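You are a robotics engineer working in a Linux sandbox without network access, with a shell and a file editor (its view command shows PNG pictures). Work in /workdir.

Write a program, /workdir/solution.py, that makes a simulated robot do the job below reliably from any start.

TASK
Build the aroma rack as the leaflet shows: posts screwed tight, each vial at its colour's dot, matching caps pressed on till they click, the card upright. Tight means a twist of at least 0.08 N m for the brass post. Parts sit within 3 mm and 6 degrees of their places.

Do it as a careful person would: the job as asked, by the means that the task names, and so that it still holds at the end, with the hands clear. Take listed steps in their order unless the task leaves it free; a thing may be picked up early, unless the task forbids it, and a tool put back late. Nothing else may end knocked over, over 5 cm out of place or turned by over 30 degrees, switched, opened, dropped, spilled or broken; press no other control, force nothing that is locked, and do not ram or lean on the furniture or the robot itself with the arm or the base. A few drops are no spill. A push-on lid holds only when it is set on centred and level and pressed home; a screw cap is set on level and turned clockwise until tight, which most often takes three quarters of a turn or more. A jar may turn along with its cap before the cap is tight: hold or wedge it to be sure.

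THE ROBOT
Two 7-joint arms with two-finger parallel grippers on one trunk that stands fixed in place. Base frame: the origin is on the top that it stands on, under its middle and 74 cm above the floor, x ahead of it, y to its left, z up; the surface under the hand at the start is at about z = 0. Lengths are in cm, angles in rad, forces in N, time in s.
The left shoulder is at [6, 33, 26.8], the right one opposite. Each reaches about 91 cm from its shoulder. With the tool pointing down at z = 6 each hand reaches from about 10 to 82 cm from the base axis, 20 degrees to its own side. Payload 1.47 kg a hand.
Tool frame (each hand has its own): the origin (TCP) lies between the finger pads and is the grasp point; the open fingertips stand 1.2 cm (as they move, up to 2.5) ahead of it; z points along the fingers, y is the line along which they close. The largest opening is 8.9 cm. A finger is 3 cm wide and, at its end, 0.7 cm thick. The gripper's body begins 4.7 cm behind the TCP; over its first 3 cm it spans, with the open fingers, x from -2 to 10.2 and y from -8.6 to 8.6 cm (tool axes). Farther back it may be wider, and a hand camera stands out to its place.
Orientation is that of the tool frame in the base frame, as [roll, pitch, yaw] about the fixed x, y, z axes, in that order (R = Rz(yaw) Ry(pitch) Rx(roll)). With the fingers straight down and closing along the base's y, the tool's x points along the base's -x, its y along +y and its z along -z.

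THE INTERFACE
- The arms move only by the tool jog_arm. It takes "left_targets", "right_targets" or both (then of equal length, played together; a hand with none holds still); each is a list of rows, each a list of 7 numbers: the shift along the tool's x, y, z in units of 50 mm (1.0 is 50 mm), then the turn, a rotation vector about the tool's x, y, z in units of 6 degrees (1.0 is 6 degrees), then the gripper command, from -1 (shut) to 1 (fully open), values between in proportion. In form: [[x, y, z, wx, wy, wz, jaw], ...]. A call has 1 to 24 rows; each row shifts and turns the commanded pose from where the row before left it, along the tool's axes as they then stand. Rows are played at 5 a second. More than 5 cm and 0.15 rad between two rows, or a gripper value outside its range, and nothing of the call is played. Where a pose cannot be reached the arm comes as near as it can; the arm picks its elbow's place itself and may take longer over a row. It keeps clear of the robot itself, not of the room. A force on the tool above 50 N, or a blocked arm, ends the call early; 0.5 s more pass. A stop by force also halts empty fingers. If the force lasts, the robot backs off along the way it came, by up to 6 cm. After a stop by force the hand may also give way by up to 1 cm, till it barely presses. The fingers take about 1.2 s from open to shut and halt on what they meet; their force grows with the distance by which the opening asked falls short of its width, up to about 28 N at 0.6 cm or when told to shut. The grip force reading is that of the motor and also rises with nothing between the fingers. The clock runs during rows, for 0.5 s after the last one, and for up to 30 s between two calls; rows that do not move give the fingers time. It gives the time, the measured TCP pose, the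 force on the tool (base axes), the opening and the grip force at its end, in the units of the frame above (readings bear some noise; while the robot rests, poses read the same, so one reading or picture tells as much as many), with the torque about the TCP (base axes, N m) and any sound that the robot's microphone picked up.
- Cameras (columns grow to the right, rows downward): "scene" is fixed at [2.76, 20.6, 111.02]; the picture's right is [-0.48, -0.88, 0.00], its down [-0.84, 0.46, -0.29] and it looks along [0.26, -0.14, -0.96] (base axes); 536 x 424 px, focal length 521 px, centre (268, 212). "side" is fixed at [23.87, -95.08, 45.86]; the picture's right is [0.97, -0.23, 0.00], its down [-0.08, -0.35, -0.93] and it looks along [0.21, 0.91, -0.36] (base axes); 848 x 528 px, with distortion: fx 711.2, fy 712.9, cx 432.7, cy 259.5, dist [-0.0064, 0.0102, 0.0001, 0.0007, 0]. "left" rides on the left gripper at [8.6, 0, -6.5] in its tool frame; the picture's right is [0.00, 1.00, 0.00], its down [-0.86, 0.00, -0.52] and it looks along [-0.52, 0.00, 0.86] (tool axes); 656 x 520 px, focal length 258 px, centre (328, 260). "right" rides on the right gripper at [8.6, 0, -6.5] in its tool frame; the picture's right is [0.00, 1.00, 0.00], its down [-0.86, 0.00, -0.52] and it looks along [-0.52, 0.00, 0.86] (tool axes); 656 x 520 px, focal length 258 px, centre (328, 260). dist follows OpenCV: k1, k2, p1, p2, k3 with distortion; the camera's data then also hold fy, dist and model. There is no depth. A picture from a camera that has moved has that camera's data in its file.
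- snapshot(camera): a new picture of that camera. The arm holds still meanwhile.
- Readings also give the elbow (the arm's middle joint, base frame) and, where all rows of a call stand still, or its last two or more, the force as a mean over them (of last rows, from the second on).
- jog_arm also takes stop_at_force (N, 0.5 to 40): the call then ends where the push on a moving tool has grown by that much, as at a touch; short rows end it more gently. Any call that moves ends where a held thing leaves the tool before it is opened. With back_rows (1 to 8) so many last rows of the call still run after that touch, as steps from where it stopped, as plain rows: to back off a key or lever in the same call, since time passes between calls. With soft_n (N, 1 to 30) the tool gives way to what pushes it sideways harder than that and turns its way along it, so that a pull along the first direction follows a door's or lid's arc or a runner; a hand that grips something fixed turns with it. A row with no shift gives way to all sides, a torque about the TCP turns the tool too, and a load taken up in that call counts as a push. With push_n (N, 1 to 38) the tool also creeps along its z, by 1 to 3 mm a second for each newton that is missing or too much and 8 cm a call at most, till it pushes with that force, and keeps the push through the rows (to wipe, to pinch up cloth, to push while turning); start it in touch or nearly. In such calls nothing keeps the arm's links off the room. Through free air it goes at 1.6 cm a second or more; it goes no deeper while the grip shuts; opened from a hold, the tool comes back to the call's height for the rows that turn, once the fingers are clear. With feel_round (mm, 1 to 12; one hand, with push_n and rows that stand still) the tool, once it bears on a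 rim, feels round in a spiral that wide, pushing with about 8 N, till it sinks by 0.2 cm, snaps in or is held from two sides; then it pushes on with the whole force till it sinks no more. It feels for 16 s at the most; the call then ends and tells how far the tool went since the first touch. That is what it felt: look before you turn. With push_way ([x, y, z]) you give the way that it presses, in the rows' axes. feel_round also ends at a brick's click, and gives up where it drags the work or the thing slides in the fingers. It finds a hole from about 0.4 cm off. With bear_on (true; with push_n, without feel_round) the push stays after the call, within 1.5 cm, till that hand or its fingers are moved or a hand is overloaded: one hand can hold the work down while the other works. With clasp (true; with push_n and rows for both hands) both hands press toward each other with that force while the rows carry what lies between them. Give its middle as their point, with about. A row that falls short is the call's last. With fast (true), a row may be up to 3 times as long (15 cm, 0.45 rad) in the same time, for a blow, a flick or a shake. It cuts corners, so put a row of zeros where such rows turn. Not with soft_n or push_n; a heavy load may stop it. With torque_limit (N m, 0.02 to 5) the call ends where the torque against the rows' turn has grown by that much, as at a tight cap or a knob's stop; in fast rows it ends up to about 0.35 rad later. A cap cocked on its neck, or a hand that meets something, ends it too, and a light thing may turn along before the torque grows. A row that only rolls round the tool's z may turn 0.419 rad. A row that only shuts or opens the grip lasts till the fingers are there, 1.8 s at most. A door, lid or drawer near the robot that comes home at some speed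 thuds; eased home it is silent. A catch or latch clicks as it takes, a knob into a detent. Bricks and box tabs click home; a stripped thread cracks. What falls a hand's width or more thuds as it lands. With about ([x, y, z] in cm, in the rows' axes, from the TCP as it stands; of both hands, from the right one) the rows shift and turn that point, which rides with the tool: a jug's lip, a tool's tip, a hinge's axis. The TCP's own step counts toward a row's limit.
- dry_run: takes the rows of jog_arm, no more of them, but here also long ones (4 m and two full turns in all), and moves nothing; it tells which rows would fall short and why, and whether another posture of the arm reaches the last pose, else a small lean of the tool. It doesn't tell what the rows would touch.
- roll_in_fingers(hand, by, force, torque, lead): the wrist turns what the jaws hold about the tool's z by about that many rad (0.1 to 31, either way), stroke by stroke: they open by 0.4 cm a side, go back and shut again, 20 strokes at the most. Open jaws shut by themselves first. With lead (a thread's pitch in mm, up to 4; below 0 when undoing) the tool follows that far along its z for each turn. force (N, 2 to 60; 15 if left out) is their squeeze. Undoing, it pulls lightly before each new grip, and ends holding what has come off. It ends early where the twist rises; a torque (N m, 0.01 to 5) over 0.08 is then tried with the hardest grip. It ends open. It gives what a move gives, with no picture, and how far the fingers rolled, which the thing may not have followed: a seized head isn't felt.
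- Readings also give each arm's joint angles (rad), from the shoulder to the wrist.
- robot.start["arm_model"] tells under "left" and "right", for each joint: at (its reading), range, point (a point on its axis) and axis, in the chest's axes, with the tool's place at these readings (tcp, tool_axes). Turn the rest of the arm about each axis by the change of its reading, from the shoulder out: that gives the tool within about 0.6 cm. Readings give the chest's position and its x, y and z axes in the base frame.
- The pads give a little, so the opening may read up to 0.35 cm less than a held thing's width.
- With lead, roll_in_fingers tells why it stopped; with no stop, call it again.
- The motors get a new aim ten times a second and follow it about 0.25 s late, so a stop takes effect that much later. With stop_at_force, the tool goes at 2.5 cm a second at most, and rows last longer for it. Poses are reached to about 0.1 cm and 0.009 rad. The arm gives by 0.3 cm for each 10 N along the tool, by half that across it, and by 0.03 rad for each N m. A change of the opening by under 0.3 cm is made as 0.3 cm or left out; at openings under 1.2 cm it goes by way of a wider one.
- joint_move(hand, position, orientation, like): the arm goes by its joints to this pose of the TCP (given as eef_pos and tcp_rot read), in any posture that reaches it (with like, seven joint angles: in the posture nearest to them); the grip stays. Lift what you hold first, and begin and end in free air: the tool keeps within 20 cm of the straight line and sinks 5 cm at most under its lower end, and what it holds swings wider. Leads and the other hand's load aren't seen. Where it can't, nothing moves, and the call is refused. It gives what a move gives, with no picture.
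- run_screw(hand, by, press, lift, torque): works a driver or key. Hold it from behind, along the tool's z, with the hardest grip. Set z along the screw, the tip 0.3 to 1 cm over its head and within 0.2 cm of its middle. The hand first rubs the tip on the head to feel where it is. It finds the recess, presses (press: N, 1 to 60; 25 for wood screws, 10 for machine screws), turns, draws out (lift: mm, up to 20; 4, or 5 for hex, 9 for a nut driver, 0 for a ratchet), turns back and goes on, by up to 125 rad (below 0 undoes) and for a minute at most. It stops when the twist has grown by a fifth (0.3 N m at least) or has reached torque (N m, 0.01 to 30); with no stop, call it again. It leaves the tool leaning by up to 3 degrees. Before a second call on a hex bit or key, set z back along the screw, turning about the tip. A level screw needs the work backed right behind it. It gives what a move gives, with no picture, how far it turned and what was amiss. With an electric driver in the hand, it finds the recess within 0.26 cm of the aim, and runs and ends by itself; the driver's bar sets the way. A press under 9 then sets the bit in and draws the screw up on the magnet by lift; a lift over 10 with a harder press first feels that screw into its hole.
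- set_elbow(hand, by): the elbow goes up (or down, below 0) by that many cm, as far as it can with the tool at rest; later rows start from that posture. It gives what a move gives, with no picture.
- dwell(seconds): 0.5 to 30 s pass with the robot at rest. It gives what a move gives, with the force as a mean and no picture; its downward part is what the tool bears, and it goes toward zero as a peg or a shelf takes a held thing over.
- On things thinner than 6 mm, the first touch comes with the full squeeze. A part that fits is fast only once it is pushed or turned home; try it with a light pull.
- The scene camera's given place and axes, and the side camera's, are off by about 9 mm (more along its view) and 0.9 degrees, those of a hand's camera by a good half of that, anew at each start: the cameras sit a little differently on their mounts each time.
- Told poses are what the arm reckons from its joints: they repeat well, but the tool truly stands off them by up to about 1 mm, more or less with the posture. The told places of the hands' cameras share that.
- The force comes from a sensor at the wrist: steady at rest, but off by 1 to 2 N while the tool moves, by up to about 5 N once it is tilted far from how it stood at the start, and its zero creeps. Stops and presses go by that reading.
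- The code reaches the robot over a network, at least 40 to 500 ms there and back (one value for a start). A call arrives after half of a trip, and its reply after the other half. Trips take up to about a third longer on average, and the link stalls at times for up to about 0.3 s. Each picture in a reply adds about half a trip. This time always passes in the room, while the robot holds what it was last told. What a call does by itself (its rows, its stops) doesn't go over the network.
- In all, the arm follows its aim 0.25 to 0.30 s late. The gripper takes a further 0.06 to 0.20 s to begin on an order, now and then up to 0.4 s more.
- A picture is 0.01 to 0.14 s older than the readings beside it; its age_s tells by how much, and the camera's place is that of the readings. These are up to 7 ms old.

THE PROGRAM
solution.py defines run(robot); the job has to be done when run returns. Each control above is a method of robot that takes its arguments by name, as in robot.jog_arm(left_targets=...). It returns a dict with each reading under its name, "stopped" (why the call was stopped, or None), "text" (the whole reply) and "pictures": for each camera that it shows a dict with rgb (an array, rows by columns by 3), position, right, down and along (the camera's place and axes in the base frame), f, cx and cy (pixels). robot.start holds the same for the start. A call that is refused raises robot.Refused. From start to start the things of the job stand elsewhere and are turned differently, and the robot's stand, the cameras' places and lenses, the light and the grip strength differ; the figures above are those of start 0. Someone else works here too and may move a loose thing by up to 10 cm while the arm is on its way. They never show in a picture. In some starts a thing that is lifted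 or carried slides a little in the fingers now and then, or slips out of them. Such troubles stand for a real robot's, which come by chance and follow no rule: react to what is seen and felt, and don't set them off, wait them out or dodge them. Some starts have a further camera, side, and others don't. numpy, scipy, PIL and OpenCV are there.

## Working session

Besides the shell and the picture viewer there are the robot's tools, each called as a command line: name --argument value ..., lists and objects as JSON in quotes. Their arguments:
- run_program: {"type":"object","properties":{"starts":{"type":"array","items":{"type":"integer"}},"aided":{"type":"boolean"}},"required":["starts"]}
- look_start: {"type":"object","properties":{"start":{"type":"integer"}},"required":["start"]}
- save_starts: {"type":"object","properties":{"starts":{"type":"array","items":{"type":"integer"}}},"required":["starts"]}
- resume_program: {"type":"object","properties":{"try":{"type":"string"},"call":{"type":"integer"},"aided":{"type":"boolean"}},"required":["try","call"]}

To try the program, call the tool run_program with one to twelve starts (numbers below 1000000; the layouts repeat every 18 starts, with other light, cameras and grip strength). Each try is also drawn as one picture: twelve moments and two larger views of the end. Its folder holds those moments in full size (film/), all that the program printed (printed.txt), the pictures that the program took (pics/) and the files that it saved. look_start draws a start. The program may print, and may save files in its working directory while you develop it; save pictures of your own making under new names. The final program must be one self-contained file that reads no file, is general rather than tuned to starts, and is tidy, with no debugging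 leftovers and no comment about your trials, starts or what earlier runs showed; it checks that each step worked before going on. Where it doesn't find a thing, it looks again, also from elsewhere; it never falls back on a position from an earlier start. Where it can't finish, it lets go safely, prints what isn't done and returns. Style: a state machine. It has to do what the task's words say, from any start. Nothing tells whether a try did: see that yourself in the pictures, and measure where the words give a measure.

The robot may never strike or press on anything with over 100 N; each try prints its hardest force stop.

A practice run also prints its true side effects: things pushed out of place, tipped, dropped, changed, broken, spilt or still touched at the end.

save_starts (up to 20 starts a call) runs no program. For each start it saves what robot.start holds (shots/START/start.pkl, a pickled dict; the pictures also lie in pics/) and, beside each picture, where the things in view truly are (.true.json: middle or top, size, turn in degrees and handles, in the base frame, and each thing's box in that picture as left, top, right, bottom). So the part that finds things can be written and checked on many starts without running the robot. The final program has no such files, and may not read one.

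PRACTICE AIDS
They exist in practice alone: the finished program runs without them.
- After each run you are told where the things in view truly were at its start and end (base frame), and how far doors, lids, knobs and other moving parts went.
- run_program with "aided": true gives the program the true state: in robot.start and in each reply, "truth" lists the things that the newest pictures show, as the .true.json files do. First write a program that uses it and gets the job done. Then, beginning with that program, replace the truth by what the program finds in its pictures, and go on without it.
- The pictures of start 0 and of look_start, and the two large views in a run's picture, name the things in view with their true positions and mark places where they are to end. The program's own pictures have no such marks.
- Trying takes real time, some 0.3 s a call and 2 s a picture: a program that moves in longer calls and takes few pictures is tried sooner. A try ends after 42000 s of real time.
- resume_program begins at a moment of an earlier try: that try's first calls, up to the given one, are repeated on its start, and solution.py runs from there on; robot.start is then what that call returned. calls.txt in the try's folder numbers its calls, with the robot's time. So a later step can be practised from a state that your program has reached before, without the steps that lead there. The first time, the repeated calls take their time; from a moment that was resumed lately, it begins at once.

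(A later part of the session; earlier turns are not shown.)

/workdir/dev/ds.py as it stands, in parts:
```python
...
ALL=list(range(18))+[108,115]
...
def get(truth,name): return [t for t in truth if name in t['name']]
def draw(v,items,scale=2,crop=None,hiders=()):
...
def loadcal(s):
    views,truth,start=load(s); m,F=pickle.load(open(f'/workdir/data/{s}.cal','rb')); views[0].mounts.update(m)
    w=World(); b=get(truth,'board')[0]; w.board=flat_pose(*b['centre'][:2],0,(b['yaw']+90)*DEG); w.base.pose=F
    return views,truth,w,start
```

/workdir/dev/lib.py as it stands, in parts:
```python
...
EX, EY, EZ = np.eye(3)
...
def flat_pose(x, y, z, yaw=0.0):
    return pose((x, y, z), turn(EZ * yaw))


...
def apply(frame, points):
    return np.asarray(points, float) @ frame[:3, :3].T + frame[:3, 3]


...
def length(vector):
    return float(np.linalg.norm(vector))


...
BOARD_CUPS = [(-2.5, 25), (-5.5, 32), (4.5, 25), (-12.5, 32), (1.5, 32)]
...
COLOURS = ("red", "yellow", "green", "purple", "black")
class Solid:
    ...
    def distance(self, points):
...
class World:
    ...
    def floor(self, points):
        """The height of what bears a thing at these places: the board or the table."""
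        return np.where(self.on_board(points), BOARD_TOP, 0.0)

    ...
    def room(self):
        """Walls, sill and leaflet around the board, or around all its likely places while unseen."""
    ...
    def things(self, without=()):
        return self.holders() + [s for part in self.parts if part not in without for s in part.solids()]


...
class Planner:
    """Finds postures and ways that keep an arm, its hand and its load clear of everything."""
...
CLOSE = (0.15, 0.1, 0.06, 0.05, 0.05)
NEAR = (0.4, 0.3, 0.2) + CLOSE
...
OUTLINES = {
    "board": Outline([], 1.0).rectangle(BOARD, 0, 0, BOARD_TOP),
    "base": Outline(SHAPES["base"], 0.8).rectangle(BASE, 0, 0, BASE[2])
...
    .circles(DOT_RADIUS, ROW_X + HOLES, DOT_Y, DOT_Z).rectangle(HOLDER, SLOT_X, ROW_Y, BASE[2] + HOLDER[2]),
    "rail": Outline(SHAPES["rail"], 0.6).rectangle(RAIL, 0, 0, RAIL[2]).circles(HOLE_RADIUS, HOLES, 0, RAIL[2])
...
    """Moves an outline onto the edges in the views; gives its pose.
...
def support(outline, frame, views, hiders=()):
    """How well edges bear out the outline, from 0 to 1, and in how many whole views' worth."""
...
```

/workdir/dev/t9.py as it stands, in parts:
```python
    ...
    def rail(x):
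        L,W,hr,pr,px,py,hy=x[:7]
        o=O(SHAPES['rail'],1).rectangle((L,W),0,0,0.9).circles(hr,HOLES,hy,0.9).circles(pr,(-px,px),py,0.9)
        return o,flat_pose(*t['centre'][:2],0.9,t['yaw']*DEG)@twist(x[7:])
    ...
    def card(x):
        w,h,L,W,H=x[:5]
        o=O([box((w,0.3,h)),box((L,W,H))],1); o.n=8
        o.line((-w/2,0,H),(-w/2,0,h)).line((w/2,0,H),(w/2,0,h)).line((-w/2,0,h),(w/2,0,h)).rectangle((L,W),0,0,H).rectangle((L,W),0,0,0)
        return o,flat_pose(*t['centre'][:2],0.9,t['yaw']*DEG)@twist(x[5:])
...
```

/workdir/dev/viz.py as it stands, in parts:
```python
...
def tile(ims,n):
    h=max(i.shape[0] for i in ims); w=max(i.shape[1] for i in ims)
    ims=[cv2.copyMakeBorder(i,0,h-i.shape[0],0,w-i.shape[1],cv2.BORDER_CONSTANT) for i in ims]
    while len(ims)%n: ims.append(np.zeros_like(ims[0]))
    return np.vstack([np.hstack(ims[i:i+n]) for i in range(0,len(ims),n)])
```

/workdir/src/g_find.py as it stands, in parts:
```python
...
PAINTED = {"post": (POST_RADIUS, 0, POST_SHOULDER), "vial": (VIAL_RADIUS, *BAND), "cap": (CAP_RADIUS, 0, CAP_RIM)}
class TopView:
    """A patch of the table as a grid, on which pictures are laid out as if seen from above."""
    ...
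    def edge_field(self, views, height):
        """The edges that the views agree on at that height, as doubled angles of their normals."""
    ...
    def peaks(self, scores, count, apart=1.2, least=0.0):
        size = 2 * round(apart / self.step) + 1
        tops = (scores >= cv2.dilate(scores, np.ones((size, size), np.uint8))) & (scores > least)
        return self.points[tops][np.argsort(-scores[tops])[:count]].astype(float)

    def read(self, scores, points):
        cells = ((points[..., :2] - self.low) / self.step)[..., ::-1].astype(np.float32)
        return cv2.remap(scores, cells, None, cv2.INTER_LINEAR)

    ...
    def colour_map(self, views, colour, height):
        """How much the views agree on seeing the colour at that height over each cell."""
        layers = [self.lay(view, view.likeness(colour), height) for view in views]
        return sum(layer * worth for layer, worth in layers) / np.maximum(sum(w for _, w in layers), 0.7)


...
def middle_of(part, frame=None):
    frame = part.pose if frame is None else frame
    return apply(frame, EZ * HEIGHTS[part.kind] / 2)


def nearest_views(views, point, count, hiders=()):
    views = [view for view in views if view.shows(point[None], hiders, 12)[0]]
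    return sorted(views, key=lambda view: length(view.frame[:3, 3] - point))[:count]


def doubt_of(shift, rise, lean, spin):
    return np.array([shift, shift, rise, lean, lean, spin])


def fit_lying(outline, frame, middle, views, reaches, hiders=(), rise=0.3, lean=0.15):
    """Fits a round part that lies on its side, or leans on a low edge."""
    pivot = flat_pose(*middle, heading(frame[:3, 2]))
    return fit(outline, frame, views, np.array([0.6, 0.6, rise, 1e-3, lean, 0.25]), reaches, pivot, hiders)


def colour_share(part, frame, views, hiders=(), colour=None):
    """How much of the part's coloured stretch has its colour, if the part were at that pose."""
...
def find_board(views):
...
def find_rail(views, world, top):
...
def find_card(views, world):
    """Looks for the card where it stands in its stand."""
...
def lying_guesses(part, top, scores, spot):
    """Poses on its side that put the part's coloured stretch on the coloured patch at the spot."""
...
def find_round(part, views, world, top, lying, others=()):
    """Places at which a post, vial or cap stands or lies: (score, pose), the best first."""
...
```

```bash
cd /workdir; cat src/f_see.py src/g_find.py
```

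```text
# ---------------------------------------------------------------------------------------------
# Pictures, and fitting the parts' outlines to their edges
# ---------------------------------------------------------------------------------------------

CHANNEL_WEIGHTS = np.array([1.0, 1.5, 1.5], np.float32)
CLEAR_EDGE = 2.0
# Each colour's hue in degrees, and the chroma from which it stands out from wood and board.
HUES = {"red": (23, 9), "yellow": (93, 24), "green": (150, 3), "purple": (-50, 6)}
# How far, in cm, one round after the other of a fit looks for edges.
CLOSE = (0.15, 0.1, 0.06, 0.05, 0.05)
NEAR = (0.4, 0.3, 0.2) + CLOSE
WIDE = (1.2, 1.0, 0.8, 0.6, 0.5) + NEAR


def finger_solids(opening):
    """What the gripper hides of its own camera's picture, in the tool frame."""
    tip, pad = reach_of_tips(opening), opening / 2
    solids = [box((8.0, 30, 6), z=-10.5)]
    for side in (-1, 1):
        solids += [box((3.3, 0.95, 2.0), 0, side * (pad + 0.35), tip - 1.85),
                   box((3.5, 1.6, 4.0), 0, side * (pad + 0.65), tip - 5.3),
                   box((4.2, 6.5, 5.0), 0, side * (pad + 2.6), tip - 8.9)]
    return solids


class View:
    """A hand camera's picture; mounts holds what is known of how each camera sits off its place."""

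    def __init__(self, picture, hand, tool, opening, mounts):
        axes = np.array([picture["right"], picture["down"], picture["along"]], float).T
        self.told = pose(picture["position"], Rotation.from_matrix(axes).as_matrix())
        self.hand, self.tool, self.mounts = hand, tool, mounts
        self.focus = float(picture["f"])
        self.centre = np.array([picture["cx"], picture["cy"]], float) - 0.5
        self.rgb = cv2.GaussianBlur(np.asarray(picture["rgb"])[:, :, :3].astype(np.float32) / 255, (0, 0), 0.7)
        self.lab = cv2.cvtColor(self.rgb, cv2.COLOR_RGB2Lab) * CHANNEL_WEIGHTS
        self.size = np.array(self.rgb.shape[1::-1])
        self.fingers = [solid.moved(tool) for solid in finger_solids(opening)]
        pixels = np.mgrid[:self.size[0]:8, :self.size[1]:8].T
        rays = np.dstack([(pixels - self.centre) / self.focus, np.ones(pixels.shape[:2])])
        clear = self.shows(apply(self.frame, 40 * rays.reshape(-1, 3)), border=-1).reshape(pixels.shape[:2])
        self.clear = cv2.erode(clear.astype(np.float32), None)

    @property
    def frame(self):
        return self.told @ self.mounts[self.hand]

    def likeness(self, colour):
        """How much each pixel looks like the colour, from 0 to 1."""
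        light, a, b = cv2.split(self.lab / CHANNEL_WEIGHTS)
        if colour == "brass":
            warmth = np.log((self.rgb[..., 0] + self.rgb[..., 1] + 0.06) / (2 * self.rgb[..., 2] + 0.06))
            usual = np.median(warmth[::8, ::8][(self.clear > 0) & (b[::8, ::8] > np.percentile(b[::8, ::8], 30))])
            terms = [(warmth - usual - 0.12) / 0.3, (b - 1.3 * np.abs(a)) / 5]
        elif colour == "black":
            terms = [(7 - b) / 4, (b + 14) / 4, (8 - np.abs(a)) / 4, (62 - light) / 15]
        else:
            hue, least = HUES[colour]
            cos, sin = math.cos(hue * DEG), math.sin(hue * DEG)
            terms = [(a * cos + b * sin - 1.5 * np.abs(b * cos - a * sin) - least) / 10]
        return np.clip(np.min(terms, 0), 0, 1)

    def project(self, points):
        local = apply(inverse(self.frame), points)
        return self.centre + self.focus * local[..., :2] / np.maximum(local[..., 2:], 0.1)

    def shows(self, points, solids=(), border=4):
        pixels, eye = self.project(points), self.frame[:3, 3]
        shown = ((pixels > border) & (pixels < self.size - 1 - border)).all(-1)
        for solid in (*solids, *self.fingers):
            if shown.any():
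                shown[shown] = ~solid.hides(points[shown], eye)
        return shown

    @staticmethod
    def read(image, pixels):
        """The image's values at a two-dimensional array of pixels."""
        return cv2.remap(image, pixels.astype(np.float32), None, cv2.INTER_LINEAR, borderMode=cv2.BORDER_REPLICATE)

    def edges(self, points, tangents, reach):
        """Looks across each stretch of outline: its normal, and the offset and strength of the edge."""
        pixels = self.project(points)
        along = unit(self.project(points + 0.01 * tangents) - pixels)
        across = along[:, ::-1] * (1, -1)
        steps = np.arange(-math.ceil(reach) - 2, math.ceil(reach) + 2.1, 0.5)
        line = pixels[:, None] + steps[:, None] * across[:, None]
        profile = sum(self.read(self.lab, line + shift * along[:, None]) for shift in (-1.2, 0, 1.2)) / 3
        slope = np.linalg.norm(profile[:, 4:] - profile[:, :-4], axis=-1) / 2
        before, middle, after = slope[:, :-2], slope[:, 1:-1], slope[:, 2:]
        offsets = steps[3:-3] + 0.25 * (after - before) / np.maximum(2 * middle - before - after, 1e-6)
        strength = middle ** 2 / (middle ** 2 + CLEAR_EDGE ** 2) * np.sqrt(middle / (slope.max(1)[:, None] + 1e-6))
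        strength *= (middle >= before) & (middle > after)
        best = np.argmax(strength * np.exp(-(steps[3:-3] / reach) ** 2), 1)
        rows = np.arange(len(points))
        return across, np.clip(offsets[rows, best], -reach - 1, reach + 1), strength[rows, best]


class Outline:
    """The edges of a shape, as points with tangents; those of round sides depend on the eye."""

    def __init__(self, solids, spacing):
        self.solids, self.spacing = solids, spacing
        self.points, self.tangents, self.sides = np.zeros((0, 3)), np.zeros((0, 3)), []

    def add(self, points, tangents):
        self.points = np.vstack([self.points, points])
        self.tangents = np.vstack([self.tangents, np.broadcast_to(tangents, np.shape(points))])
        return self

    def spread(self, start, end):
        count = max(1, round(length(end - start) / self.spacing))
        return start + (np.arange(count)[:, None] + 0.5) / count * (end - start)

    def line(self, start, end):
        start, end = np.array(start, float), np.array(end, float)
        return self.add(self.spread(start, end), unit(end - start))

    def rectangle(self, size, x, y, z):
        corners = np.array([(-1, -1, 0), (1, -1, 0), (1, 1, 0), (-1, 1, 0)]) * (size[0] / 2, size[1] / 2, 0)
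        for start, end in zip(corners, np.roll(corners, 1, 0)):
            self.line(start + (x, y, z), end + (x, y, z))
        return self

    def uprights(self, size):
        for x, y in itertools.product((-size[0] / 2, size[0] / 2), (-size[1] / 2, size[1] / 2)):
            self.line((x, y, 0), (x, y, size[2]))
        return self.rectangle(size, 0, 0, 0)

    def circles(self, radius, xs, y, z):
        count = max(10, round(2 * math.pi * radius / min(self.spacing, 0.45)))
        outward = np.array([level(angle) for angle in np.arange(count) * 2 * math.pi / count])
        for x in xs:
            self.add(radius * outward + (x, y, z), np.cross(EZ, outward))
        return self

    def drum(self, radius, low, high, ends=(0, 1)):
        self.sides.append((radius, self.spread(low * EZ, high * EZ)))
        for end in ends:
            self.circles(radius, [0], 0, (low, high)[end])
        return self

    def seen(self, frame, view, hiders=()):
        """The points and tangents, in the base frame, that the view shows of the shape."""
        points, tangents = [self.points], [self.tangents]
        eye = apply(inverse(frame), view.frame[:3, 3])
        for radius, axis in self.sides:
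            if length(eye[:2]) > 1.5 * radius:
                for side in (-1, 1):
                    points.append(axis + radius * level(heading(eye) + side * math.acos(radius / length(eye[:2]))))
                    tangents.append(np.tile(EZ, (len(axis), 1)))
        points, tangents = apply(frame, np.vstack(points)), np.vstack(tangents) @ frame[:3, :3].T
        shown = view.shows(points, [*hiders, *(solid.moved(frame) for solid in self.solids)])
        return points[shown], tangents[shown]


OUTLINES = {
    "board": Outline([], 1.0).rectangle(BOARD, 0, 0, BOARD_TOP),
    "base": Outline(SHAPES["base"], 0.8).rectangle(BASE, 0, 0, BASE[2])
    .circles(HOLE_RADIUS, ROW_X + HOLES, ROW_Y, BASE[2]).circles(DOT_RIM_RADIUS, ROW_X + HOLES, DOT_Y, DOT_Z)
    .circles(DOT_RADIUS, ROW_X + HOLES, DOT_Y, DOT_Z).rectangle(HOLDER, SLOT_X, ROW_Y, BASE[2] + HOLDER[2]),
    "rail": Outline(SHAPES["rail"], 0.6).rectangle(RAIL, 0, 0, RAIL[2]).circles(HOLE_RADIUS, HOLES, 0, RAIL[2])
    .circles(PIN_HOLE_RADIUS, (-PIN_HOLE_X, PIN_HOLE_X), 0, RAIL[2]),
    "card": Outline(SHAPES["card"], 0.3).rectangle(CARD, 0, 0, CARD[2]).uprights(CARD),
    "post": Outline(SHAPES["post"], 0.2).drum(POST_RADIUS, 0, POST_SHOULDER)
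    .drum(PIN_RADIUS, POST_SHOULDER, PIN_TOP, []).circles(0.2, [0], 0, POST_LENGTH),
    "vial": Outline(SHAPES["vial"], 0.2).drum(VIAL_RADIUS, *BAND).drum(STOPPER_RADIUS, *STOPPER),
    "cap": Outline(SHAPES["cap"], 0.2).drum(CAP_RADIUS, 0, CAP_RIM)}


def fit(outline, frame, views, doubt, reaches=NEAR, pivot=None, hiders=(), calibrate=None):
    """Moves an outline onto the edges in the views; gives its pose.

    doubt says how far the pose may be off along and about the axes of the pivot.  With calibrate,
    the doubt of the cameras' mounts, these are corrected as well.
    """
    pivot = pose(frame[:3, 3]) if pivot is None else pivot
    mounts = views[0].mounts
    hands = sorted({view.hand for view in views}) if calibrate is not None else []
    prior = np.concatenate([doubt] + [calibrate] * len(hands)) ** -2.0
    total = np.concatenate([np.zeros(6)] + [[*mounts[h][:3, 3], *turn_vector(mounts[h][:3, :3])] for h in hands])
    in_pivot = inverse(pivot) @ frame
    for distance in reaches:
        normal, pull = np.diag(prior), -prior * total
        for view in views:
            points, tangents = outline.seen(frame, view, hiders)
            if len(points) < 4:
                continue
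            camera = view.frame
            local = apply(inverse(camera), points)
            reach = float(np.clip(distance * view.focus / local[:, 2].mean(), 1.5, 20))
            across, offsets, strength = view.edges(points, tangents, reach)
            slope = np.column_stack([across, -(across * local[:, :2]).sum(1) / local[:, 2]])
            slope *= view.focus / local[:, 2:]
            turned = slope @ camera[:3, :3].T @ pivot[:3, :3]
            rows = np.zeros((len(points), len(prior)))
            rows[:, :6] = np.hstack([turned, np.cross(apply(inverse(pivot), points) - total[:3], turned)])
            if hands:
                first = 6 + 6 * hands.index(view.hand)
                rows[:, first:first + 6] = -np.hstack([slope, np.cross(local, slope)])
            weights = strength / (1 + (2 * offsets / reach) ** 2) / (0.6 * reach) ** 2
            normal += rows.T @ (weights[:, None] * rows)
            pull += rows.T @ (weights * offsets)
        total = total + np.linalg.solve(normal, pull)
        frame = pivot @ twist(total[:6]) @ in_pivot
        for index, hand in enumerate(hands, 1):
            mounts[hand] = twist(total[6 * index:6 * index + 6])
    return frame


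def support(outline, frame, views, hiders=()):
    """How well edges bear out the outline, from 0 to 1, and in how many whole views' worth."""
    found, count = 0.0, 0
    for view in views:
        points, tangents = outline.seen(frame, view, hiders)
        if len(points) >= 4:
            _, offsets, strength = view.edges(points, tangents, 2.0)
            found += (strength * np.exp(-offsets ** 2 / 2)).sum()
            count += len(points)
    return found / max(count, 1), count / len(outline.points)


# ---------------------------------------------------------------------------------------------
# Finding the parts in pictures
# ---------------------------------------------------------------------------------------------

TABLE_LOW, TABLE_HIGH = np.array([-14.0, -64.0]), np.array([70.0, 64.0])
MOUNT_DOUBT = np.array([0.3, 0.3, 0.8, 0.01, 0.01, 0.01])
# Radius, lower and upper end of the coloured stretch of the round parts.
PAINTED = {"post": (POST_RADIUS, 0, POST_SHOULDER), "vial": (VIAL_RADIUS, *BAND), "cap": (CAP_RADIUS, 0, CAP_RIM)}


class TopView:
    """A patch of the table as a grid, on which pictures are laid out as if seen from above."""

    def __init__(self, low=TABLE_LOW, high=TABLE_HIGH, step=0.15):
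        self.low, self.step = np.maximum(low, TABLE_LOW), step
        axes = [np.arange(a, max(b, a + 1), step) for a, b in zip(self.low, np.minimum(high, TABLE_HIGH))]
        self.points = np.stack(np.meshgrid(*axes, [0.0], indexing="ij"), -1)[:, :, 0].astype(np.float32)

    def lay(self, view, image, height):
        """The image on the grid at that height, and how much each cell of it is worth."""
        points = self.points + np.multiply.outer(height, EZ)
        pixels = view.project(points)
        steepness = unit(view.frame[:3, 3] - points)[..., 2]
        worth = view.read(view.clear, pixels / 8) * np.clip(5 * (steepness - 0.5), 0, 1)
        return view.read(image, pixels), (worth * ((pixels > 4) & (pixels < view.size - 5)).all(-1)).astype(np.float32)

    def edge_field(self, views, height):
        """The edges that the views agree on at that height, as doubled angles of their normals."""
        field, total = 0.0, 0.0
        for view in views:
            lab, worth = self.lay(view, view.lab, height)
            dx, dy = (cv2.Sobel(lab, -1, *order, scale=1 / 8) for order in ((0, 1), (1, 0)))
            xx, yy, xy = ((a * b).sum(-1) for a, b in ((dx, dx), (dy, dy), (dx, dy)))
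            field = field + np.dstack([xx - yy, 2 * xy]) * (worth / (xx + yy + 1.5 ** 2))[..., None]
            total = total + worth
        return field / np.maximum(total, min(len(views), 1.5))[..., None]

    def match(self, field, outline, yaw=0.0):
        """For each cell, how well the edges follow a flat outline that is centred on it."""
        cells = np.round((outline.points @ turn(EZ * yaw).T)[:, :2] / self.step).astype(int)
        angles = 2 * (np.arctan2(outline.tangents[:, 1], outline.tangents[:, 0]) + yaw)
        half = np.abs(cells).max(0)
        result = 0.0
        for channel, weights in enumerate((np.cos(angles), np.sin(angles))):
            kernel = np.zeros(2 * half + 1, np.float32)
            np.add.at(kernel, tuple((cells + half).T), -weights / len(cells))
            result = result + cv2.filter2D(field[..., channel], -1, kernel, borderType=cv2.BORDER_CONSTANT)
        return result

    def rings(self, field, radius):
        return self.match(field, Outline([], 0.1).circles(radius, [0], 0, 0))

    def peaks(self, scores, count, apart=1.2, least=0.0):
        size = 2 * round(apart / self.step) + 1
        tops = (scores >= cv2.dilate(scores, np.ones((size, size), np.uint8))) & (scores > least)
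        return self.points[tops][np.argsort(-scores[tops])[:count]].astype(float)

    def read(self, scores, points):
        cells = ((points[..., :2] - self.low) / self.step)[..., ::-1].astype(np.float32)
        return cv2.remap(scores, cells, None, cv2.INTER_LINEAR)

    def rows(self, combs, count, yaws):
        """Poses at which rows of five circles, given as (ring scores, sideways offset), fit best."""
        middles = self.peaks(combs[0][0], 60)
        if not len(middles):
            return []
        along = np.array([level(yaw) for yaw in yaws])
        scores = np.mean([np.sqrt(np.maximum(self.read(cv2.dilate(rings, None), middles[:, None] + x * along
                                                       + y * np.cross(EZ, along)), 0))
                          for rings, y in combs for x in HOLES], 0)
        return [(scores[index].max(), flat_pose(*middles[index], yaws[scores[index].argmax()]))
                for index in np.argsort(-scores.max(1))[:count]]

    def colour_map(self, views, colour, height):
        """How much the views agree on seeing the colour at that height over each cell."""
        layers = [self.lay(view, view.likeness(colour), height) for view in views]
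        return sum(layer * worth for layer, worth in layers) / np.maximum(sum(w for _, w in layers), 0.7)


def patch_around(point, reach):
    return TopView(point[:2] - reach, point[:2] + reach)


def middle_of(part, frame=None):
    frame = part.pose if frame is None else frame
    return apply(frame, EZ * HEIGHTS[part.kind] / 2)


def nearest_views(views, point, count, hiders=()):
    views = [view for view in views if view.shows(point[None], hiders, 12)[0]]
    return sorted(views, key=lambda view: length(view.frame[:3, 3] - point))[:count]


def doubt_of(shift, rise, lean, spin):
    return np.array([shift, shift, rise, lean, lean, spin])


def fit_lying(outline, frame, middle, views, reaches, hiders=(), rise=0.3, lean=0.15):
    """Fits a round part that lies on its side, or leans on a low edge."""
    pivot = flat_pose(*middle, heading(frame[:3, 2]))
    return fit(outline, frame, views, np.array([0.6, 0.6, rise, 1e-3, lean, 0.25]), reaches, pivot, hiders)


def colour_share(part, frame, views, hiders=(), colour=None):
    """How much of the part's coloured stretch has its colour, if the part were at that pose."""
    radius, low, high = PAINTED[part.kind]
    outward = np.array([level(angle) for angle in np.arange(16) * math.pi / 8])
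    shares = np.array([0.2, 0.4, 0.6, 0.8])
    points = (radius * outward + np.multiply.outer(low + shares * (high - low), EZ)[:, None]).reshape(-1, 3)
    normals = np.tile(outward, (4, 1))
    if part.kind == "cap":
        points = np.vstack([points, 0.8 * outward + high * EZ, 0.8 * outward])
        normals = np.vstack([normals, np.tile(EZ, (16, 1)), np.tile(-EZ, (16, 1))])
    points, normals, found = apply(frame, points), normals @ frame[:3, :3].T, []
    for view in views:
        shown = view.shows(points, hiders) & ((unit(view.frame[:3, 3] - points) * normals).sum(1) > 0.25)
        if shown.any():
            image = view.likeness(colour or part.colour or "brass")
            found += list(view.read(image, view.project(points[shown])[None])[0])
    return float(np.mean(found)) if len(found) >= 4 else 0.0


def find_board(views):
    top, outline = TopView(step=0.25), OUTLINES["board"]
    field = top.edge_field(views, BOARD_TOP)
    likely = (np.abs(top.points[..., 0] - 33) < 14) & (np.abs(top.points[..., 1]) < 22)
    scores = {yaw: top.match(field, outline, yaw) * likely for yaw in np.arange(-6, 6.1, 0.5) * DEG}
    yaw = max(scores, key=lambda angle: scores[angle].max())
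    frame = flat_pose(*top.points.reshape(-1, 3)[scores[yaw].argmax()], yaw)
    frame = fit(outline, frame, views, doubt_of(0.5, 1e-3, 1e-4, 0.01))
    return frame if support(outline, frame, views)[0] > 0.15 else None


def find_base(views, top):
    """Looks in each view by itself, so that the cameras need not be calibrated yet."""
    guesses, outline = [], OUTLINES["base"]
    for view in views:
        field = top.edge_field([view], BASE[2] + 0.5)
        combs = [(top.rings(field, HOLE_RADIUS), 0.0), (top.rings(field, 0.8), DOT_Y - ROW_Y)]
        guesses += [(score, frame, view) for score, frame in top.rows(combs, 2, np.arange(0, 360, 1.0) * DEG)]
    found = []
    for _, frame, view in sorted(guesses, key=lambda guess: -guess[0])[:5]:
        frame = fit(outline, frame @ pose((-ROW_X, -ROW_Y, 0.5)), [view], doubt_of(1.0, 0.6, 0.06, 0.05))
        score, amount = support(outline, frame, [view])
        if score > 0.45 and amount > 0.4 and dot_colours(frame, [view]):
            found.append((score * min(amount, 0.8), frame))
    return max(found, key=lambda entry: entry[0])[1] if found else None


def dot_colours(base, views):
    """The colours of the dots, from the plain end of the base to its card slot; None if unclear."""
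    ring = np.array([0.35 * level(angle) for angle in range(6)])
    points = apply(base, (ring + np.array([(ROW_X + x, DOT_Y, DOT_Z) for x in HOLES])[:, None]).reshape(-1, 3))
    table = np.zeros((5, 5))
    for view in views:
        shown = view.shows(points)
        for index, colour in enumerate(COLOURS):
            values = view.read(view.likeness(colour), view.project(points)[None])[0] * shown
            table[:, index] += values.reshape(5, -1).mean(1)
    rows, columns = linear_sum_assignment(-table)
    return [COLOURS[index] for index in columns] if np.sort(table[rows, columns])[1] > 0.4 else None


def find_rail(views, world, top):
    outline, hiders, found = OUTLINES["rail"], world.things([world.rail]), []
    taken = np.any([s.distance(top.points + 1.5 * EZ) < 0.2 for s in world.base.solids()] or [False], 0)
    for floor in (BOARD_TOP, 0.4, 0.0):
        rings = top.rings(top.edge_field(views, floor + RAIL[2]), HOLE_RADIUS) * ~taken
        for _, frame in top.rows([(rings, 0.0)], 2, np.arange(0, 180, 1.0) * DEG):
            near = nearest_views(views, frame[:3, 3], 5) or views
            frame = fit(outline, shifted(frame, floor * EZ), near, doubt_of(1.0, 0.4, 0.05, 0.05), hiders=hiders)
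            score, amount = support(outline, frame, near, hiders)
            found.append((score * min(1, amount / 0.6), frame))
    score, frame = max(found, key=lambda entry: entry[0], default=(0, None))
    return frame if score > 0.45 else None


def find_card(views, world):
    """Looks for the card where it stands in its stand."""
    frame = world.board @ flat_pose(*BOARD_CARD_STAND, BOARD_TOP, -math.pi / 2)
    hiders, near = world.things([world.card]), nearest_views(views, apply(frame, 7 * EZ), 4)
    if not near:
        return None
    frame = fit(OUTLINES["card"], frame, near, doubt_of(0.3, 0.02, 0.03, 0.03), hiders=hiders)
    return frame if support(OUTLINES["card"], frame, near, hiders)[0] > 0.35 else None


def lying_guesses(part, top, scores, spot):
    """Poses on its side that put the part's coloured stretch on the coloured patch at the spot."""
    radius, low, high = PAINTED[part.kind]
    half = (high - low) / 2
    inside = [(x, y) for x in np.linspace(0.2 - half, half - 0.2, 6) for y in (0.2 - radius, radius - 0.2)]
    around = [(x, 1.75 * y) for x, y in inside] + [(-half - 0.4, y) for y in (-0.5, 0, 0.5)]
    if part.kind == "post":
        inside += [(half + x, 0) for x in (0.4, 0.9)]
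    offsets = np.mgrid[-1.5:1.51:0.15, -1.5:1.51:0.15].reshape(2, -1).T
    guesses = []
    for yaw in np.arange(0, 360, 12) * DEG:
        spin = turn(EZ * yaw)[:2, :2].T
        fits = [top.read(scores, spot[:2] + offsets[:, None] + np.array(p) @ spin).mean(1) for p in (inside, around)]
        fits = fits[0] - 0.6 * fits[1]
        middle = spot + (*offsets[fits.argmax()], 0)
        guesses.append((fits.max(), axis_pose(middle - (low + half) * level(yaw), level(yaw)), middle))
    best = max(guess[0] for guess in guesses)
    return [guess[1:] for guess in guesses if guess[0] > best - 0.12]


def find_round(part, views, world, top, lying, others=()):
    """Places at which a post, vial or cap stands or lies: (score, pose), the best first."""
    outline, (radius, low, high) = OUTLINES[part.kind], PAINTED[part.kind]
    hiders = world.things([part, *others])
    parts = [s for p in world.parts if p is not part and p not in others for s in p.solids()]
    height = radius if lying else (low + high) / 2
    scores = top.colour_map(views, part.colour or "brass", world.floor(top.points) + height)
    found, tried = [], 0
    for spot in top.peaks(cv2.GaussianBlur(scores, (0, 0), 0.7 / top.step), 30, 1.0, 0.15):
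        spot[2] = world.floor(spot) + height
        blocked = min(solid.distance(spot) for solid in parts + world.room() + world.frame) < 0.3
        near = nearest_views(views, spot, 4)
        if blocked or not near:
            continue
        if lying:
            frames = [fit_lying(outline, frame, middle, near[:3], NEAR[1:6], hiders)
                      for frame, middle in lying_guesses(part, top, scores, spot)]
            frame = max(frames, key=lambda f: support(outline, f, near, hiders)[0])
            frame = fit_lying(outline, frame, middle_of(part, frame), near, CLOSE, hiders)
        else:
            frame = pose(spot - height * EZ)
            frame = fit(outline, frame, near, doubt_of(0.8, 0.02, 0.01, 1e-3), (0.6, 0.5) + NEAR, hiders=hiders)
        score, amount = support(outline, frame, near, hiders)
        found.append((score * min(1, amount / 0.4) * min(1, colour_share(part, frame, near, hiders) / 0.5), frame))
        tried += 1
        if tried == 7:
            break
    return sorted(found, key=lambda entry: -entry[0])
```

```bash
cd /workdir; cat dev/t13.py dev/ds.py dev/p3.py dev/build.sh; ls runs
```

```text
from ds import *
names=dict(zip(COLOURS,('cherry','lemon','mint','violet','pepper')))
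ims=[]
for s in (map(int,sys.argv[1:]) if len(sys.argv)>1 else ALL):
    allv,truth,start=load(s); views=[v for v in allv if v.tag=='survey']; w=World(); Planner(start,w); t0=time.time()
    def err(p,name):
        if p.pose is None: return 'NONE'
        c=middle_of(p)+(0,0,0.6*(p.kind=='base')); return min(length(c-t['centre']) for t in get(truth,name)).__round__(2)
    right=[v for v in views if v.hand=='right']
    b0=find_board(right); bt=get(truth,'board')[0]
    F=find_base(views,TopView())
    w.base.pose=fit(OUTLINES['base'],F,allv,doubt_of(1,0.6,0.06,0.05),WIDE,calibrate=MOUNT_DOUBT)
    w.board=find_board(views); t1=time.time()
    top=TopView()
    w.rail.pose=find_rail(views,w,top); w.card.pose=find_card(views,w)
    print(s,'board0',b0[:2,3]-bt['centre'][:2],'board',w.board[:2,3]-bt['centre'][:2],'base',err(w.base,'base'),dot_colours(w.base.pose,allv)==list(COLOURS),'rail',err(w.rail,'rail'),'card',err(w.card,'card'),round(t1-t0),round(time.time()-t1))
    out=[];t1=time.time()
    for p in w.vials+w.caps:
        f=find_round(p,views,w,top,False); p.pose=f[0][1] if f else None
        out.append(f"{err(p,names[p.colour] if p.kind=='vial' else p.colour)} ({' '.join('%.2f'%x[0] for x in f[:2])})")
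    print('    ',' '.join(out),round(time.time()-t1)); t1=time.time()
    f=sorted(find_round(w.posts[0],views,w,top,True,w.posts)+find_round(w.posts[0],views,w,top,False,w.posts),key=lambda e:-e[0])
    print('    posts',[(round(float(x[0]),2),min(length(middle_of(w.posts[0],x[1])-t['centre']) for t in get(truth,'post')).__round__(2),round(math.degrees(math.acos(x[1][2,2])))) for x in f[:5]],[t['tilt'] for t in get(truth,'post')],round(time.time()-t1))
    for x in f[:2]:
        c=middle_of(w.posts[0],x[1]); ims.append(draw(nearest_views(views,c,1)[0],[(OUTLINES['post'],x[1])],3,(c,196)))
cv2.imwrite('/workdir/v/a.png',tile(ims,10))
import sys,pickle,time; sys.path.insert(0,'/workdir/dev')
from lib import *
from viz import tile
np.set_printoptions(precision=2,suppress=True,linewidth=220)
ALL=list(range(18))+[108,115]
def load(s):
    d=pickle.load(open(f'/workdir/data/{s}.pkl','rb')); mounts={h:np.eye(4) for h in HANDS}; views=[]
    for l in d['log']:
        p=dict(l['pic']); p['rgb']=cv2.imdecode(p['rgb'],1)
        v=View(p,l['cam'],l['tool'],l['opening'],mounts); v.tag=l['tag']; v.raw=p['rgb']; views.append(v)
    return views,d['truth'],d['start']
def get(truth,name): return [t for t in truth if name in t['name']]
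def draw(v,items,scale=2,crop=None,hiders=()):
    im=cv2.resize(np.ascontiguousarray(v.raw[:,:,::-1]),None,fx=scale,fy=scale,interpolation=cv2.INTER_CUBIC)
    allp=[]
    for o,f in items:
        P,T=o.seen(f,v,hiders)
        for u in v.project(P):
            allp.append(u); cv2.circle(im,tuple(np.round(((u+0.5)*scale-0.5)*16).astype(int)),14,(0,255,0),-1,cv2.LINE_AA,4)
    if crop is not None:
        c=(v.project(np.array(crop[0],float))+0.5)*scale
        im=cv2.getRectSubPix(im,(crop[1],crop[1] if len(crop)<3 else crop[2]),tuple(map(float,np.round(c))))
    return im
def vortho(v,frame,xr,yr,res=0.02,grid=1):
    import viz
    return viz.ortho(v.raw,frame[:3,3],frame[:3,0],frame[:3,1],xr,yr,res,grid,pr=v.project)
def loadcal(s):
    views,truth,start=load(s); m,F=pickle.load(open(f'/workdir/data/{s}.cal','rb')); views[0].mounts.update(m)
    w=World(); b=get(truth,'board')[0]; w.board=flat_pose(*b['centre'][:2],0,(b['yaw']+90)*DEG); w.base.pose=F
    return views,truth,w,start

import pickle, sys, time
SURVEY = ((32, -36, 0), (28, -46, 90), (26, -18, -90), (24, -8, 0), (42, -12, 0), (30, -10, 100))
SIGHT = unit(np.array([-0.27, 0, 0.96]))
CAMERA = np.array([8.6, 0, -6.5])
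def truth_pose(t):
    return t
def run(robot):
    world = World(); planner = Planner(robot.start, world); body = Body(robot, planner)
    log = []; seen = {}
    def snap(hand, tag):
        r = robot.snapshot(camera=hand)
        for t in r.get('truth', []): seen[(t['name'], tuple(np.round(np.array(t['centre'])/2)) if 'post' in t['name'] else 0)] = t
        p = dict(r['pictures'][hand]); p['rgb'] = cv2.imencode('.png', p['rgb'])[1]
        log.append(dict(cam=hand, tag=tag, pic=p, tool=body.tool(hand), opening=body.opening(hand), q=body.posture(hand)))
    for t in robot.start['truth']: seen[(t['name'], tuple(np.round(np.array(t['centre'])/2)) if 'post' in t['name'] else 0)] = t
    def visit(hand, tools, tag):
        tools = np.array(tools)
        a, b = planner.hand_gaps(tools, OPEN)
        q, c = planner.postures(hand, tools[:, None], OPEN)
        c[(a < 1.9) | (b < 1.9)] = np.inf
        c += 0.1 * np.arange(len(c))
        k = int(np.argmin(c))
        if not np.isfinite(c[k]): print('skip', hand, tag); return
        try:
            body.reach(hand, tools[k], q[k]); body.rest(); snap(hand, tag)
        except Trouble as e: print('trouble', hand, tag, e)
    for hand, side in (('right', 1), ('left', -1)):
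        for x, y, yaw in SURVEY:
            visit(hand, [pose((x, (y + dy) * side, 24), tool_down(yaw * side * DEG, -15 * DEG)) for dy in (0, 4, 8, 12)], 'survey')
        if hand == 'right':
            b = [t for t in seen.values() if 'board' in t['name']][0]
            world.board = flat_pose(*b['centre'][:2], 0, (b['yaw'] + 90) * DEG)
    t = [t for t in seen.values() if 'base' in t['name']][0]
    world.base.pose = flat_pose(*t['centre'][:2], t['foot_top_z'][0], t['yaw'] * DEG)
    for t in seen.values():
        for part in world.vials + world.caps + [world.card]:
            if t['name'] == {'red': 'cherry', 'yellow': 'lemon', 'green': 'mint', 'purple': 'violet', 'black': 'pepper', None: 'key'}[part.colour] + ' ' + part.kind:
                part.pose = flat_pose(*t['centre'][:2], 0.9, t['yaw'] * DEG)
    target = apply(world.base.pose, (ROW_X, 0, 2.2))
    for hand in ('left', 'right'):
        bearing = heading(target - planner.arms[hand].foot)
        for yaw, pitch, roll in ((-100, 22, 0), (-100, -22, 0), (0, 0, 25), (0, 0, -25), (100, 22, 0), (100, -22, 0)):
            tools = []
            for d, s, k in itertools.product((18, 22), (1, 0.6), (0, 20, -20)):
                R = tool_down(bearing + (yaw + k) * DEG, pitch * s * DEG, roll * s * DEG)
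                tools.append(pose(target - R @ (CAMERA + d * SIGHT), R))
            visit(hand, tools, 'calib')
    print('t', body.reading['t'], len(log))
    pickle.dump(dict(log=log, truth=list(seen.values()), start={k: v for k, v in robot.start.items() if k != 'pictures'}), open('log.pkl', 'wb'))
#!/bin/bash
cd /workdir; cat src/[a-y]_*.py > dev/lib.py
if [ -n "$1" ]; then cat dev/lib.py $1 > solution.py; else cat dev/lib.py src/z_*.py > solution.py; fi
002_start0
003_start0
004_start0
006_start0
006_start7
007_start1
007_start10
007_start11
007_start12
007_start13
007_start2
007_start3
007_start4
007_start5
007_start6
007_start8
007_start9
008_start108
008_start115
008_start14
008_start15
008_start16
008_start17
009_start115
009_start5
```

View /workdir/start0/pics/000_side.png

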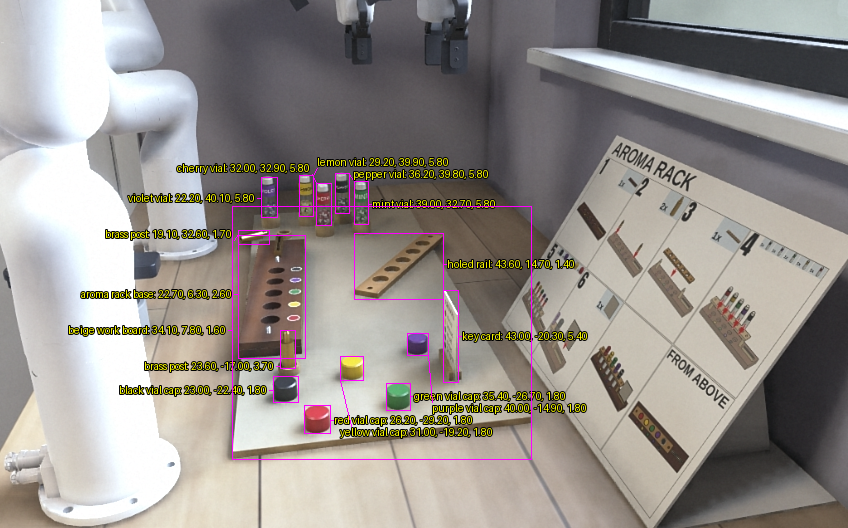

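View /workdir/start0/pics/000_scene.png

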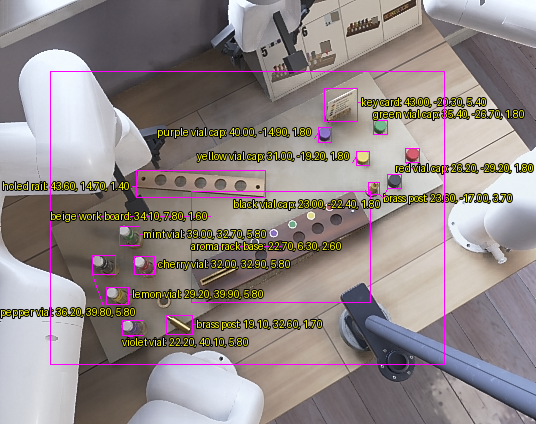

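```bash
cd /workdir; python - <<'E'
import re
s=open('src/g_find.py').read()
i=s.index('def find_round(')
s=s[:i]+'''def merit(part, frame, views, hiders):
    """How well the views bear out that the part is at that pose, from 0 to 1."""
    score, amount = support(OUTLINES[part.kind], frame, views, hiders)
    if part.kind in PAINTED:
        score *= min(1, colour_share(part, frame, views, hiders) / 0.4)
    return score * min(1, amount / 0.3)


def colour_spots(part, views, world, top, height):
    scores = top.colour_map(views, part.colour or "brass", world.floor(top.points) + height)
    if part.colour == "black":
        scores = scores - cv2.GaussianBlur(scores, (0, 0), 2.5 / top.step)
    spots = top.peaks(cv2.GaussianBlur(scores, (0, 0), 0.7 / top.step), 30, 1.0, 0.15)
    return scores, free_spots(spots, world, [part], height)


def free_spots(spots, world, parts, height):
    """The spots, raised to that height over the floor, that nothing else is known to take up."""
    spots = spots * (1, 1, 0) + np.multiply.outer(world.floor(spots) + height, EZ)
    solids = [solid for part in world.parts if part not in parts for solid in part.solids()]
    return spots[np.min([solid.distance(spots) for solid in solids + world.room() + world.frame], 0) > 0.3]


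def find_standing(parts, views, world, top):
    """Poses at which round parts of one kind may stand."""
    kind, hiders = parts[0].kind, world.things(parts)
    radius, low, high = PAINTED[kind]
    rings = top.rings(top.edge_field(views, world.floor(top.points) + high), radius)
    spots = list(free_spots(top.peaks(rings, 40, 1.0, 0.15), world, parts, high)[:3 + len(parts)])
    spots += [spot for part in parts for spot in colour_spots(part, views, world, top, (low + high) / 2)[1][:3]]
    if kind == "vial":
        spots = list(free_spots(apply(world.board, [(*cup, 0) for cup in BOARD_CUPS]), world, parts, high)) + spots
    frames = []
    for spot in spots:
        near = nearest_views(views, spot, 4)
        if near and all(length(frame[:2, 3] - spot[:2]) > 0.6 for frame in frames):
            frames.append(fit(OUTLINES[kind], flat_pose(*spot[:2], float(world.floor(spot))), near,
                              doubt_of(0.6, 0.02, 0.01, 1e-3), NEAR, hiders=hiders))
    return frames


def find_lying(parts, views, world, top):
    """Poses at which round parts of one kind and colour may lie."""
    part, hiders, frames = parts[0], world.things(parts), []
    outline = OUTLINES[part.kind]
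    scores, spots = colour_spots(part, views, world, top, PAINTED[part.kind][0])
    for spot in spots[:4 + 2 * len(parts)]:
        near = nearest_views(views, spot, 4)
        if near:
            fits = [fit_lying(outline, frame, middle, near[:3], NEAR[1:6], hiders)
                    for frame, middle in lying_guesses(part, top, scores, spot)]
            frame = max(fits, key=lambda f: support(outline, f, near, hiders)[0])
            frames.append(fit_lying(outline, frame, middle_of(part, frame), near, CLOSE, hiders))
    return frames


def allot(parts, frames, views, world):
    """Gives each part the pose that suits it best, if any does; no two parts share a place."""
    hiders = world.things(parts)
    options = [(merit(part, frame, nearest_views(views, middle_of(part, frame), 4, hiders), hiders), part, frame)
               for part in parts for frame in frames]
    found = {}
    for score, part, frame in sorted(options, key=lambda option: -option[0]):
        apart = all(length(middle_of(part, frame) - middle_of(other, found[other][1])) > 1.4 for other in found)
        if score > 0.1 and part not in found and apart:
            found[part] = score, frame
    return found
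'''
open('src/g_find.py','w').write(s)
E
cat > dev/t14.py <<'E'
from ds import *
names=dict(zip(COLOURS,('cherry','lemon','mint','violet','pepper')))
ims=[]
for s in (map(int,sys.argv[1:]) if len(sys.argv)>1 else ALL):
    allv,truth,w,start=loadcal(s); views=[v for v in allv if v.tag=='survey']; Planner(start,w); t0=time.time()
    def err(p,f):
        name={'vial':names.get(p.colour),'cap':p.colour}.get(p.kind,p.kind)
        return min(length(middle_of(p,f)-t['centre']) for t in get(truth,name))
    w.board=find_board(views); top=TopView()
    w.rail.pose=find_rail(views,w,top); w.card.pose=find_card(views,w)
    out=[]
    for parts in (w.vials,w.caps,w.posts):
        t1=time.time(); fr=find_standing(parts,views,w,top)
        if parts is w.posts: fr+=find_lying(parts,views,w,top)
        f=allot(parts,fr,views,w)
        for p in parts:
            if p in f:
                out.append('%.2f(%.2f)'%(err(p,f[p][1]),f[p][0]))
                if f[p][0]>0.3: p.pose=f[p][1]
                if err(p,f[p][1])>0.25 or f[p][0]<0.45:
                    c=middle_of(p,f[p][1]); im=draw(nearest_views(views,c,1)[0],[(OUTLINES[p.kind],f[p][1])],2,(c,196)); cv2.putText(im,f'{s} {p.name}',(2,12),0,0.45,(0,0,255)); ims.append(im)
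            else: out.append('NONE')
        out.append('[%ds]'%(time.time()-t1))
    print(s,' '.join(out),flush=True)
if ims: cv2.imwrite('/workdir/v/a.png',tile(ims,8))
E
dev/build.sh dev/p4.py; cd dev; timeout 570 python t14.py
```

```text
0 0.05(0.74) 0.08(0.69) 0.08(0.73) 0.04(0.75) 0.08(0.66) [8s] 0.06(0.88) 0.07(0.86) 0.05(0.88) 0.08(0.89) 0.07(0.84) [7s] 0.07(0.75) 0.07(0.71) [8s]
1 0.08(0.74) 0.14(0.72) 0.14(0.69) 0.18(0.73) 0.12(0.69) [8s] 0.12(0.79) 0.13(0.87) 0.09(0.79) 0.12(0.80) 0.07(0.81) [7s] 0.07(0.80) 0.07(0.50) [6s]
2 0.04(0.73) 0.07(0.67) 0.07(0.69) 0.06(0.74) 0.08(0.68) [7s] 0.14(0.68) 0.13(0.68) 0.16(0.60) 0.15(0.64) 0.14(0.63) [6s] 0.40(0.77) 0.18(0.57) [5s]
3 0.05(0.74) 0.05(0.74) 0.04(0.74) 0.03(0.76) 0.02(0.71) [7s] 0.06(0.89) 0.06(0.89) 0.06(0.86) 0.06(0.88) 0.07(0.87) [6s] 0.09(0.81) 0.12(0.60) [5s]
4 0.06(0.70) 0.08(0.65) 0.10(0.68) 0.04(0.76) 0.09(0.68) [7s] 0.15(0.87) 0.09(0.87) 0.11(0.79) 0.15(0.81) 0.15(0.83) [6s] 0.13(0.71) 0.13(0.67) [5s]
5 0.07(0.79) 0.09(0.73) 0.06(0.72) 0.09(0.79) 0.06(0.68) [6s] 0.18(0.87) 0.13(0.84) 0.15(0.81) 0.11(0.86) 0.12(0.84) [6s] 1.44(0.76) 0.21(0.70) [7s]
6 0.07(0.70) 0.13(0.67) 0.08(0.69) 0.06(0.74) 0.07(0.65) [6s] 0.08(0.87) 0.08(0.90) 0.11(0.86) 0.08(0.86) 85.40(0.17) [6s] 0.12(0.78) 0.03(0.69) [8s]
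7 0.10(0.71) 0.08(0.77) 0.14(0.69) 0.07(0.80) 0.11(0.71) [7s] 0.12(0.84) 0.14(0.80) 0.14(0.83) 0.16(0.87) 0.13(0.82) [6s] 0.16(0.76) 0.16(0.64) [4s]
8 0.06(0.72) 0.04(0.68) 0.12(0.68) 0.05(0.71) 0.08(0.63) [7s] 0.01(0.88) 0.03(0.92) 0.03(0.87) 0.03(0.87) 0.02(0.88) [6s] 0.10(0.75) 0.06(0.71) [5s]
9 0.05(0.73) 0.04(0.70) 0.08(0.72) 0.05(0.77) 0.06(0.69) [7s] 0.09(0.91) 0.08(0.92) 0.10(0.88) 0.09(0.90) 0.10(0.88) [6s] 0.12(0.78) 0.23(0.75) [5s]
10 0.09(0.73) 0.12(0.71) 0.12(0.74) 0.10(0.73) 0.12(0.70) [7s] 0.10(0.87) 0.10(0.89) 0.10(0.84) 0.08(0.86) 0.10(0.85) [6s] 0.09(0.72) 0.09(0.72) [5s]
11 0.03(0.70) 0.06(0.63) 0.04(0.68) 0.05(0.68) 0.04(0.65) [7s] 0.09(0.81) 0.10(0.84) 0.08(0.78) 0.10(0.81) 0.07(0.83) [6s] 0.05(0.73) 0.18(0.72) [5s]
12 0.13(0.74) 0.07(0.65) 0.09(0.67) 0.08(0.77) 0.10(0.70) [8s] 0.23(0.82) 0.17(0.80) 0.12(0.72) 0.13(0.70) 0.15(0.70) [6s] 0.12(0.61) 0.14(0.60) [5s]
13 0.02(0.80) 0.02(0.75) 0.02(0.79) 0.03(0.81) 0.02(0.78) [7s] 0.07(0.87) 0.08(0.89) 0.08(0.88) 0.06(0.88) 0.06(0.89) [6s] 0.12(0.83) 0.12(0.74) [5s]
14 0.07(0.72) 0.04(0.66) 0.12(0.68) 0.05(0.70) 0.12(0.65) [7s] 0.06(0.86) 0.08(0.89) 0.12(0.85) 0.14(0.83) 0.05(0.87) [6s] 0.10(0.79) 0.11(0.53) [6s]
15 0.03(0.78) 0.02(0.73) 0.04(0.74) 0.04(0.79) 0.03(0.67) [7s] 0.04(0.84) 0.06(0.86) 0.05(0.82) 0.06(0.80) 0.03(0.83) [6s] 0.07(0.76) 0.09(0.57) [6s]
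16 0.06(0.75) 0.08(0.68) 0.09(0.69) 0.06(0.74) 0.06(0.68) [7s] 0.06(0.89) 0.08(0.74) 0.08(0.84) 0.06(0.84) 0.06(0.84) [6s] 0.09(0.64) 0.09(0.50) [7s]
17 0.10(0.65) 0.12(0.60) 0.07(0.64) 0.12(0.66) 0.10(0.64) [7s] 0.08(0.84) 0.06(0.88) 0.07(0.84) 0.05(0.80) 0.08(0.85) [6s] 0.08(0.72) 0.14(0.66) [5s]
108 0.08(0.77) 0.02(0.69) 0.07(0.73) 0.08(0.76) 0.04(0.65) [7s] 0.09(0.85) 0.20(0.84) 0.09(0.81) 0.15(0.80) 0.09(0.85) [6s] 0.12(0.74) 0.07(0.68) [7s]
115 0.04(0.78) 0.05(0.77) 0.04(0.75) 0.07(0.81) 0.05(0.76) [7s] 0.08(0.89) 0.08(0.87) 0.08(0.90) 0.08(0.88) 0.11(0.87) [6s] 0.07(0.82) 0.15(0.72) [6s]
```

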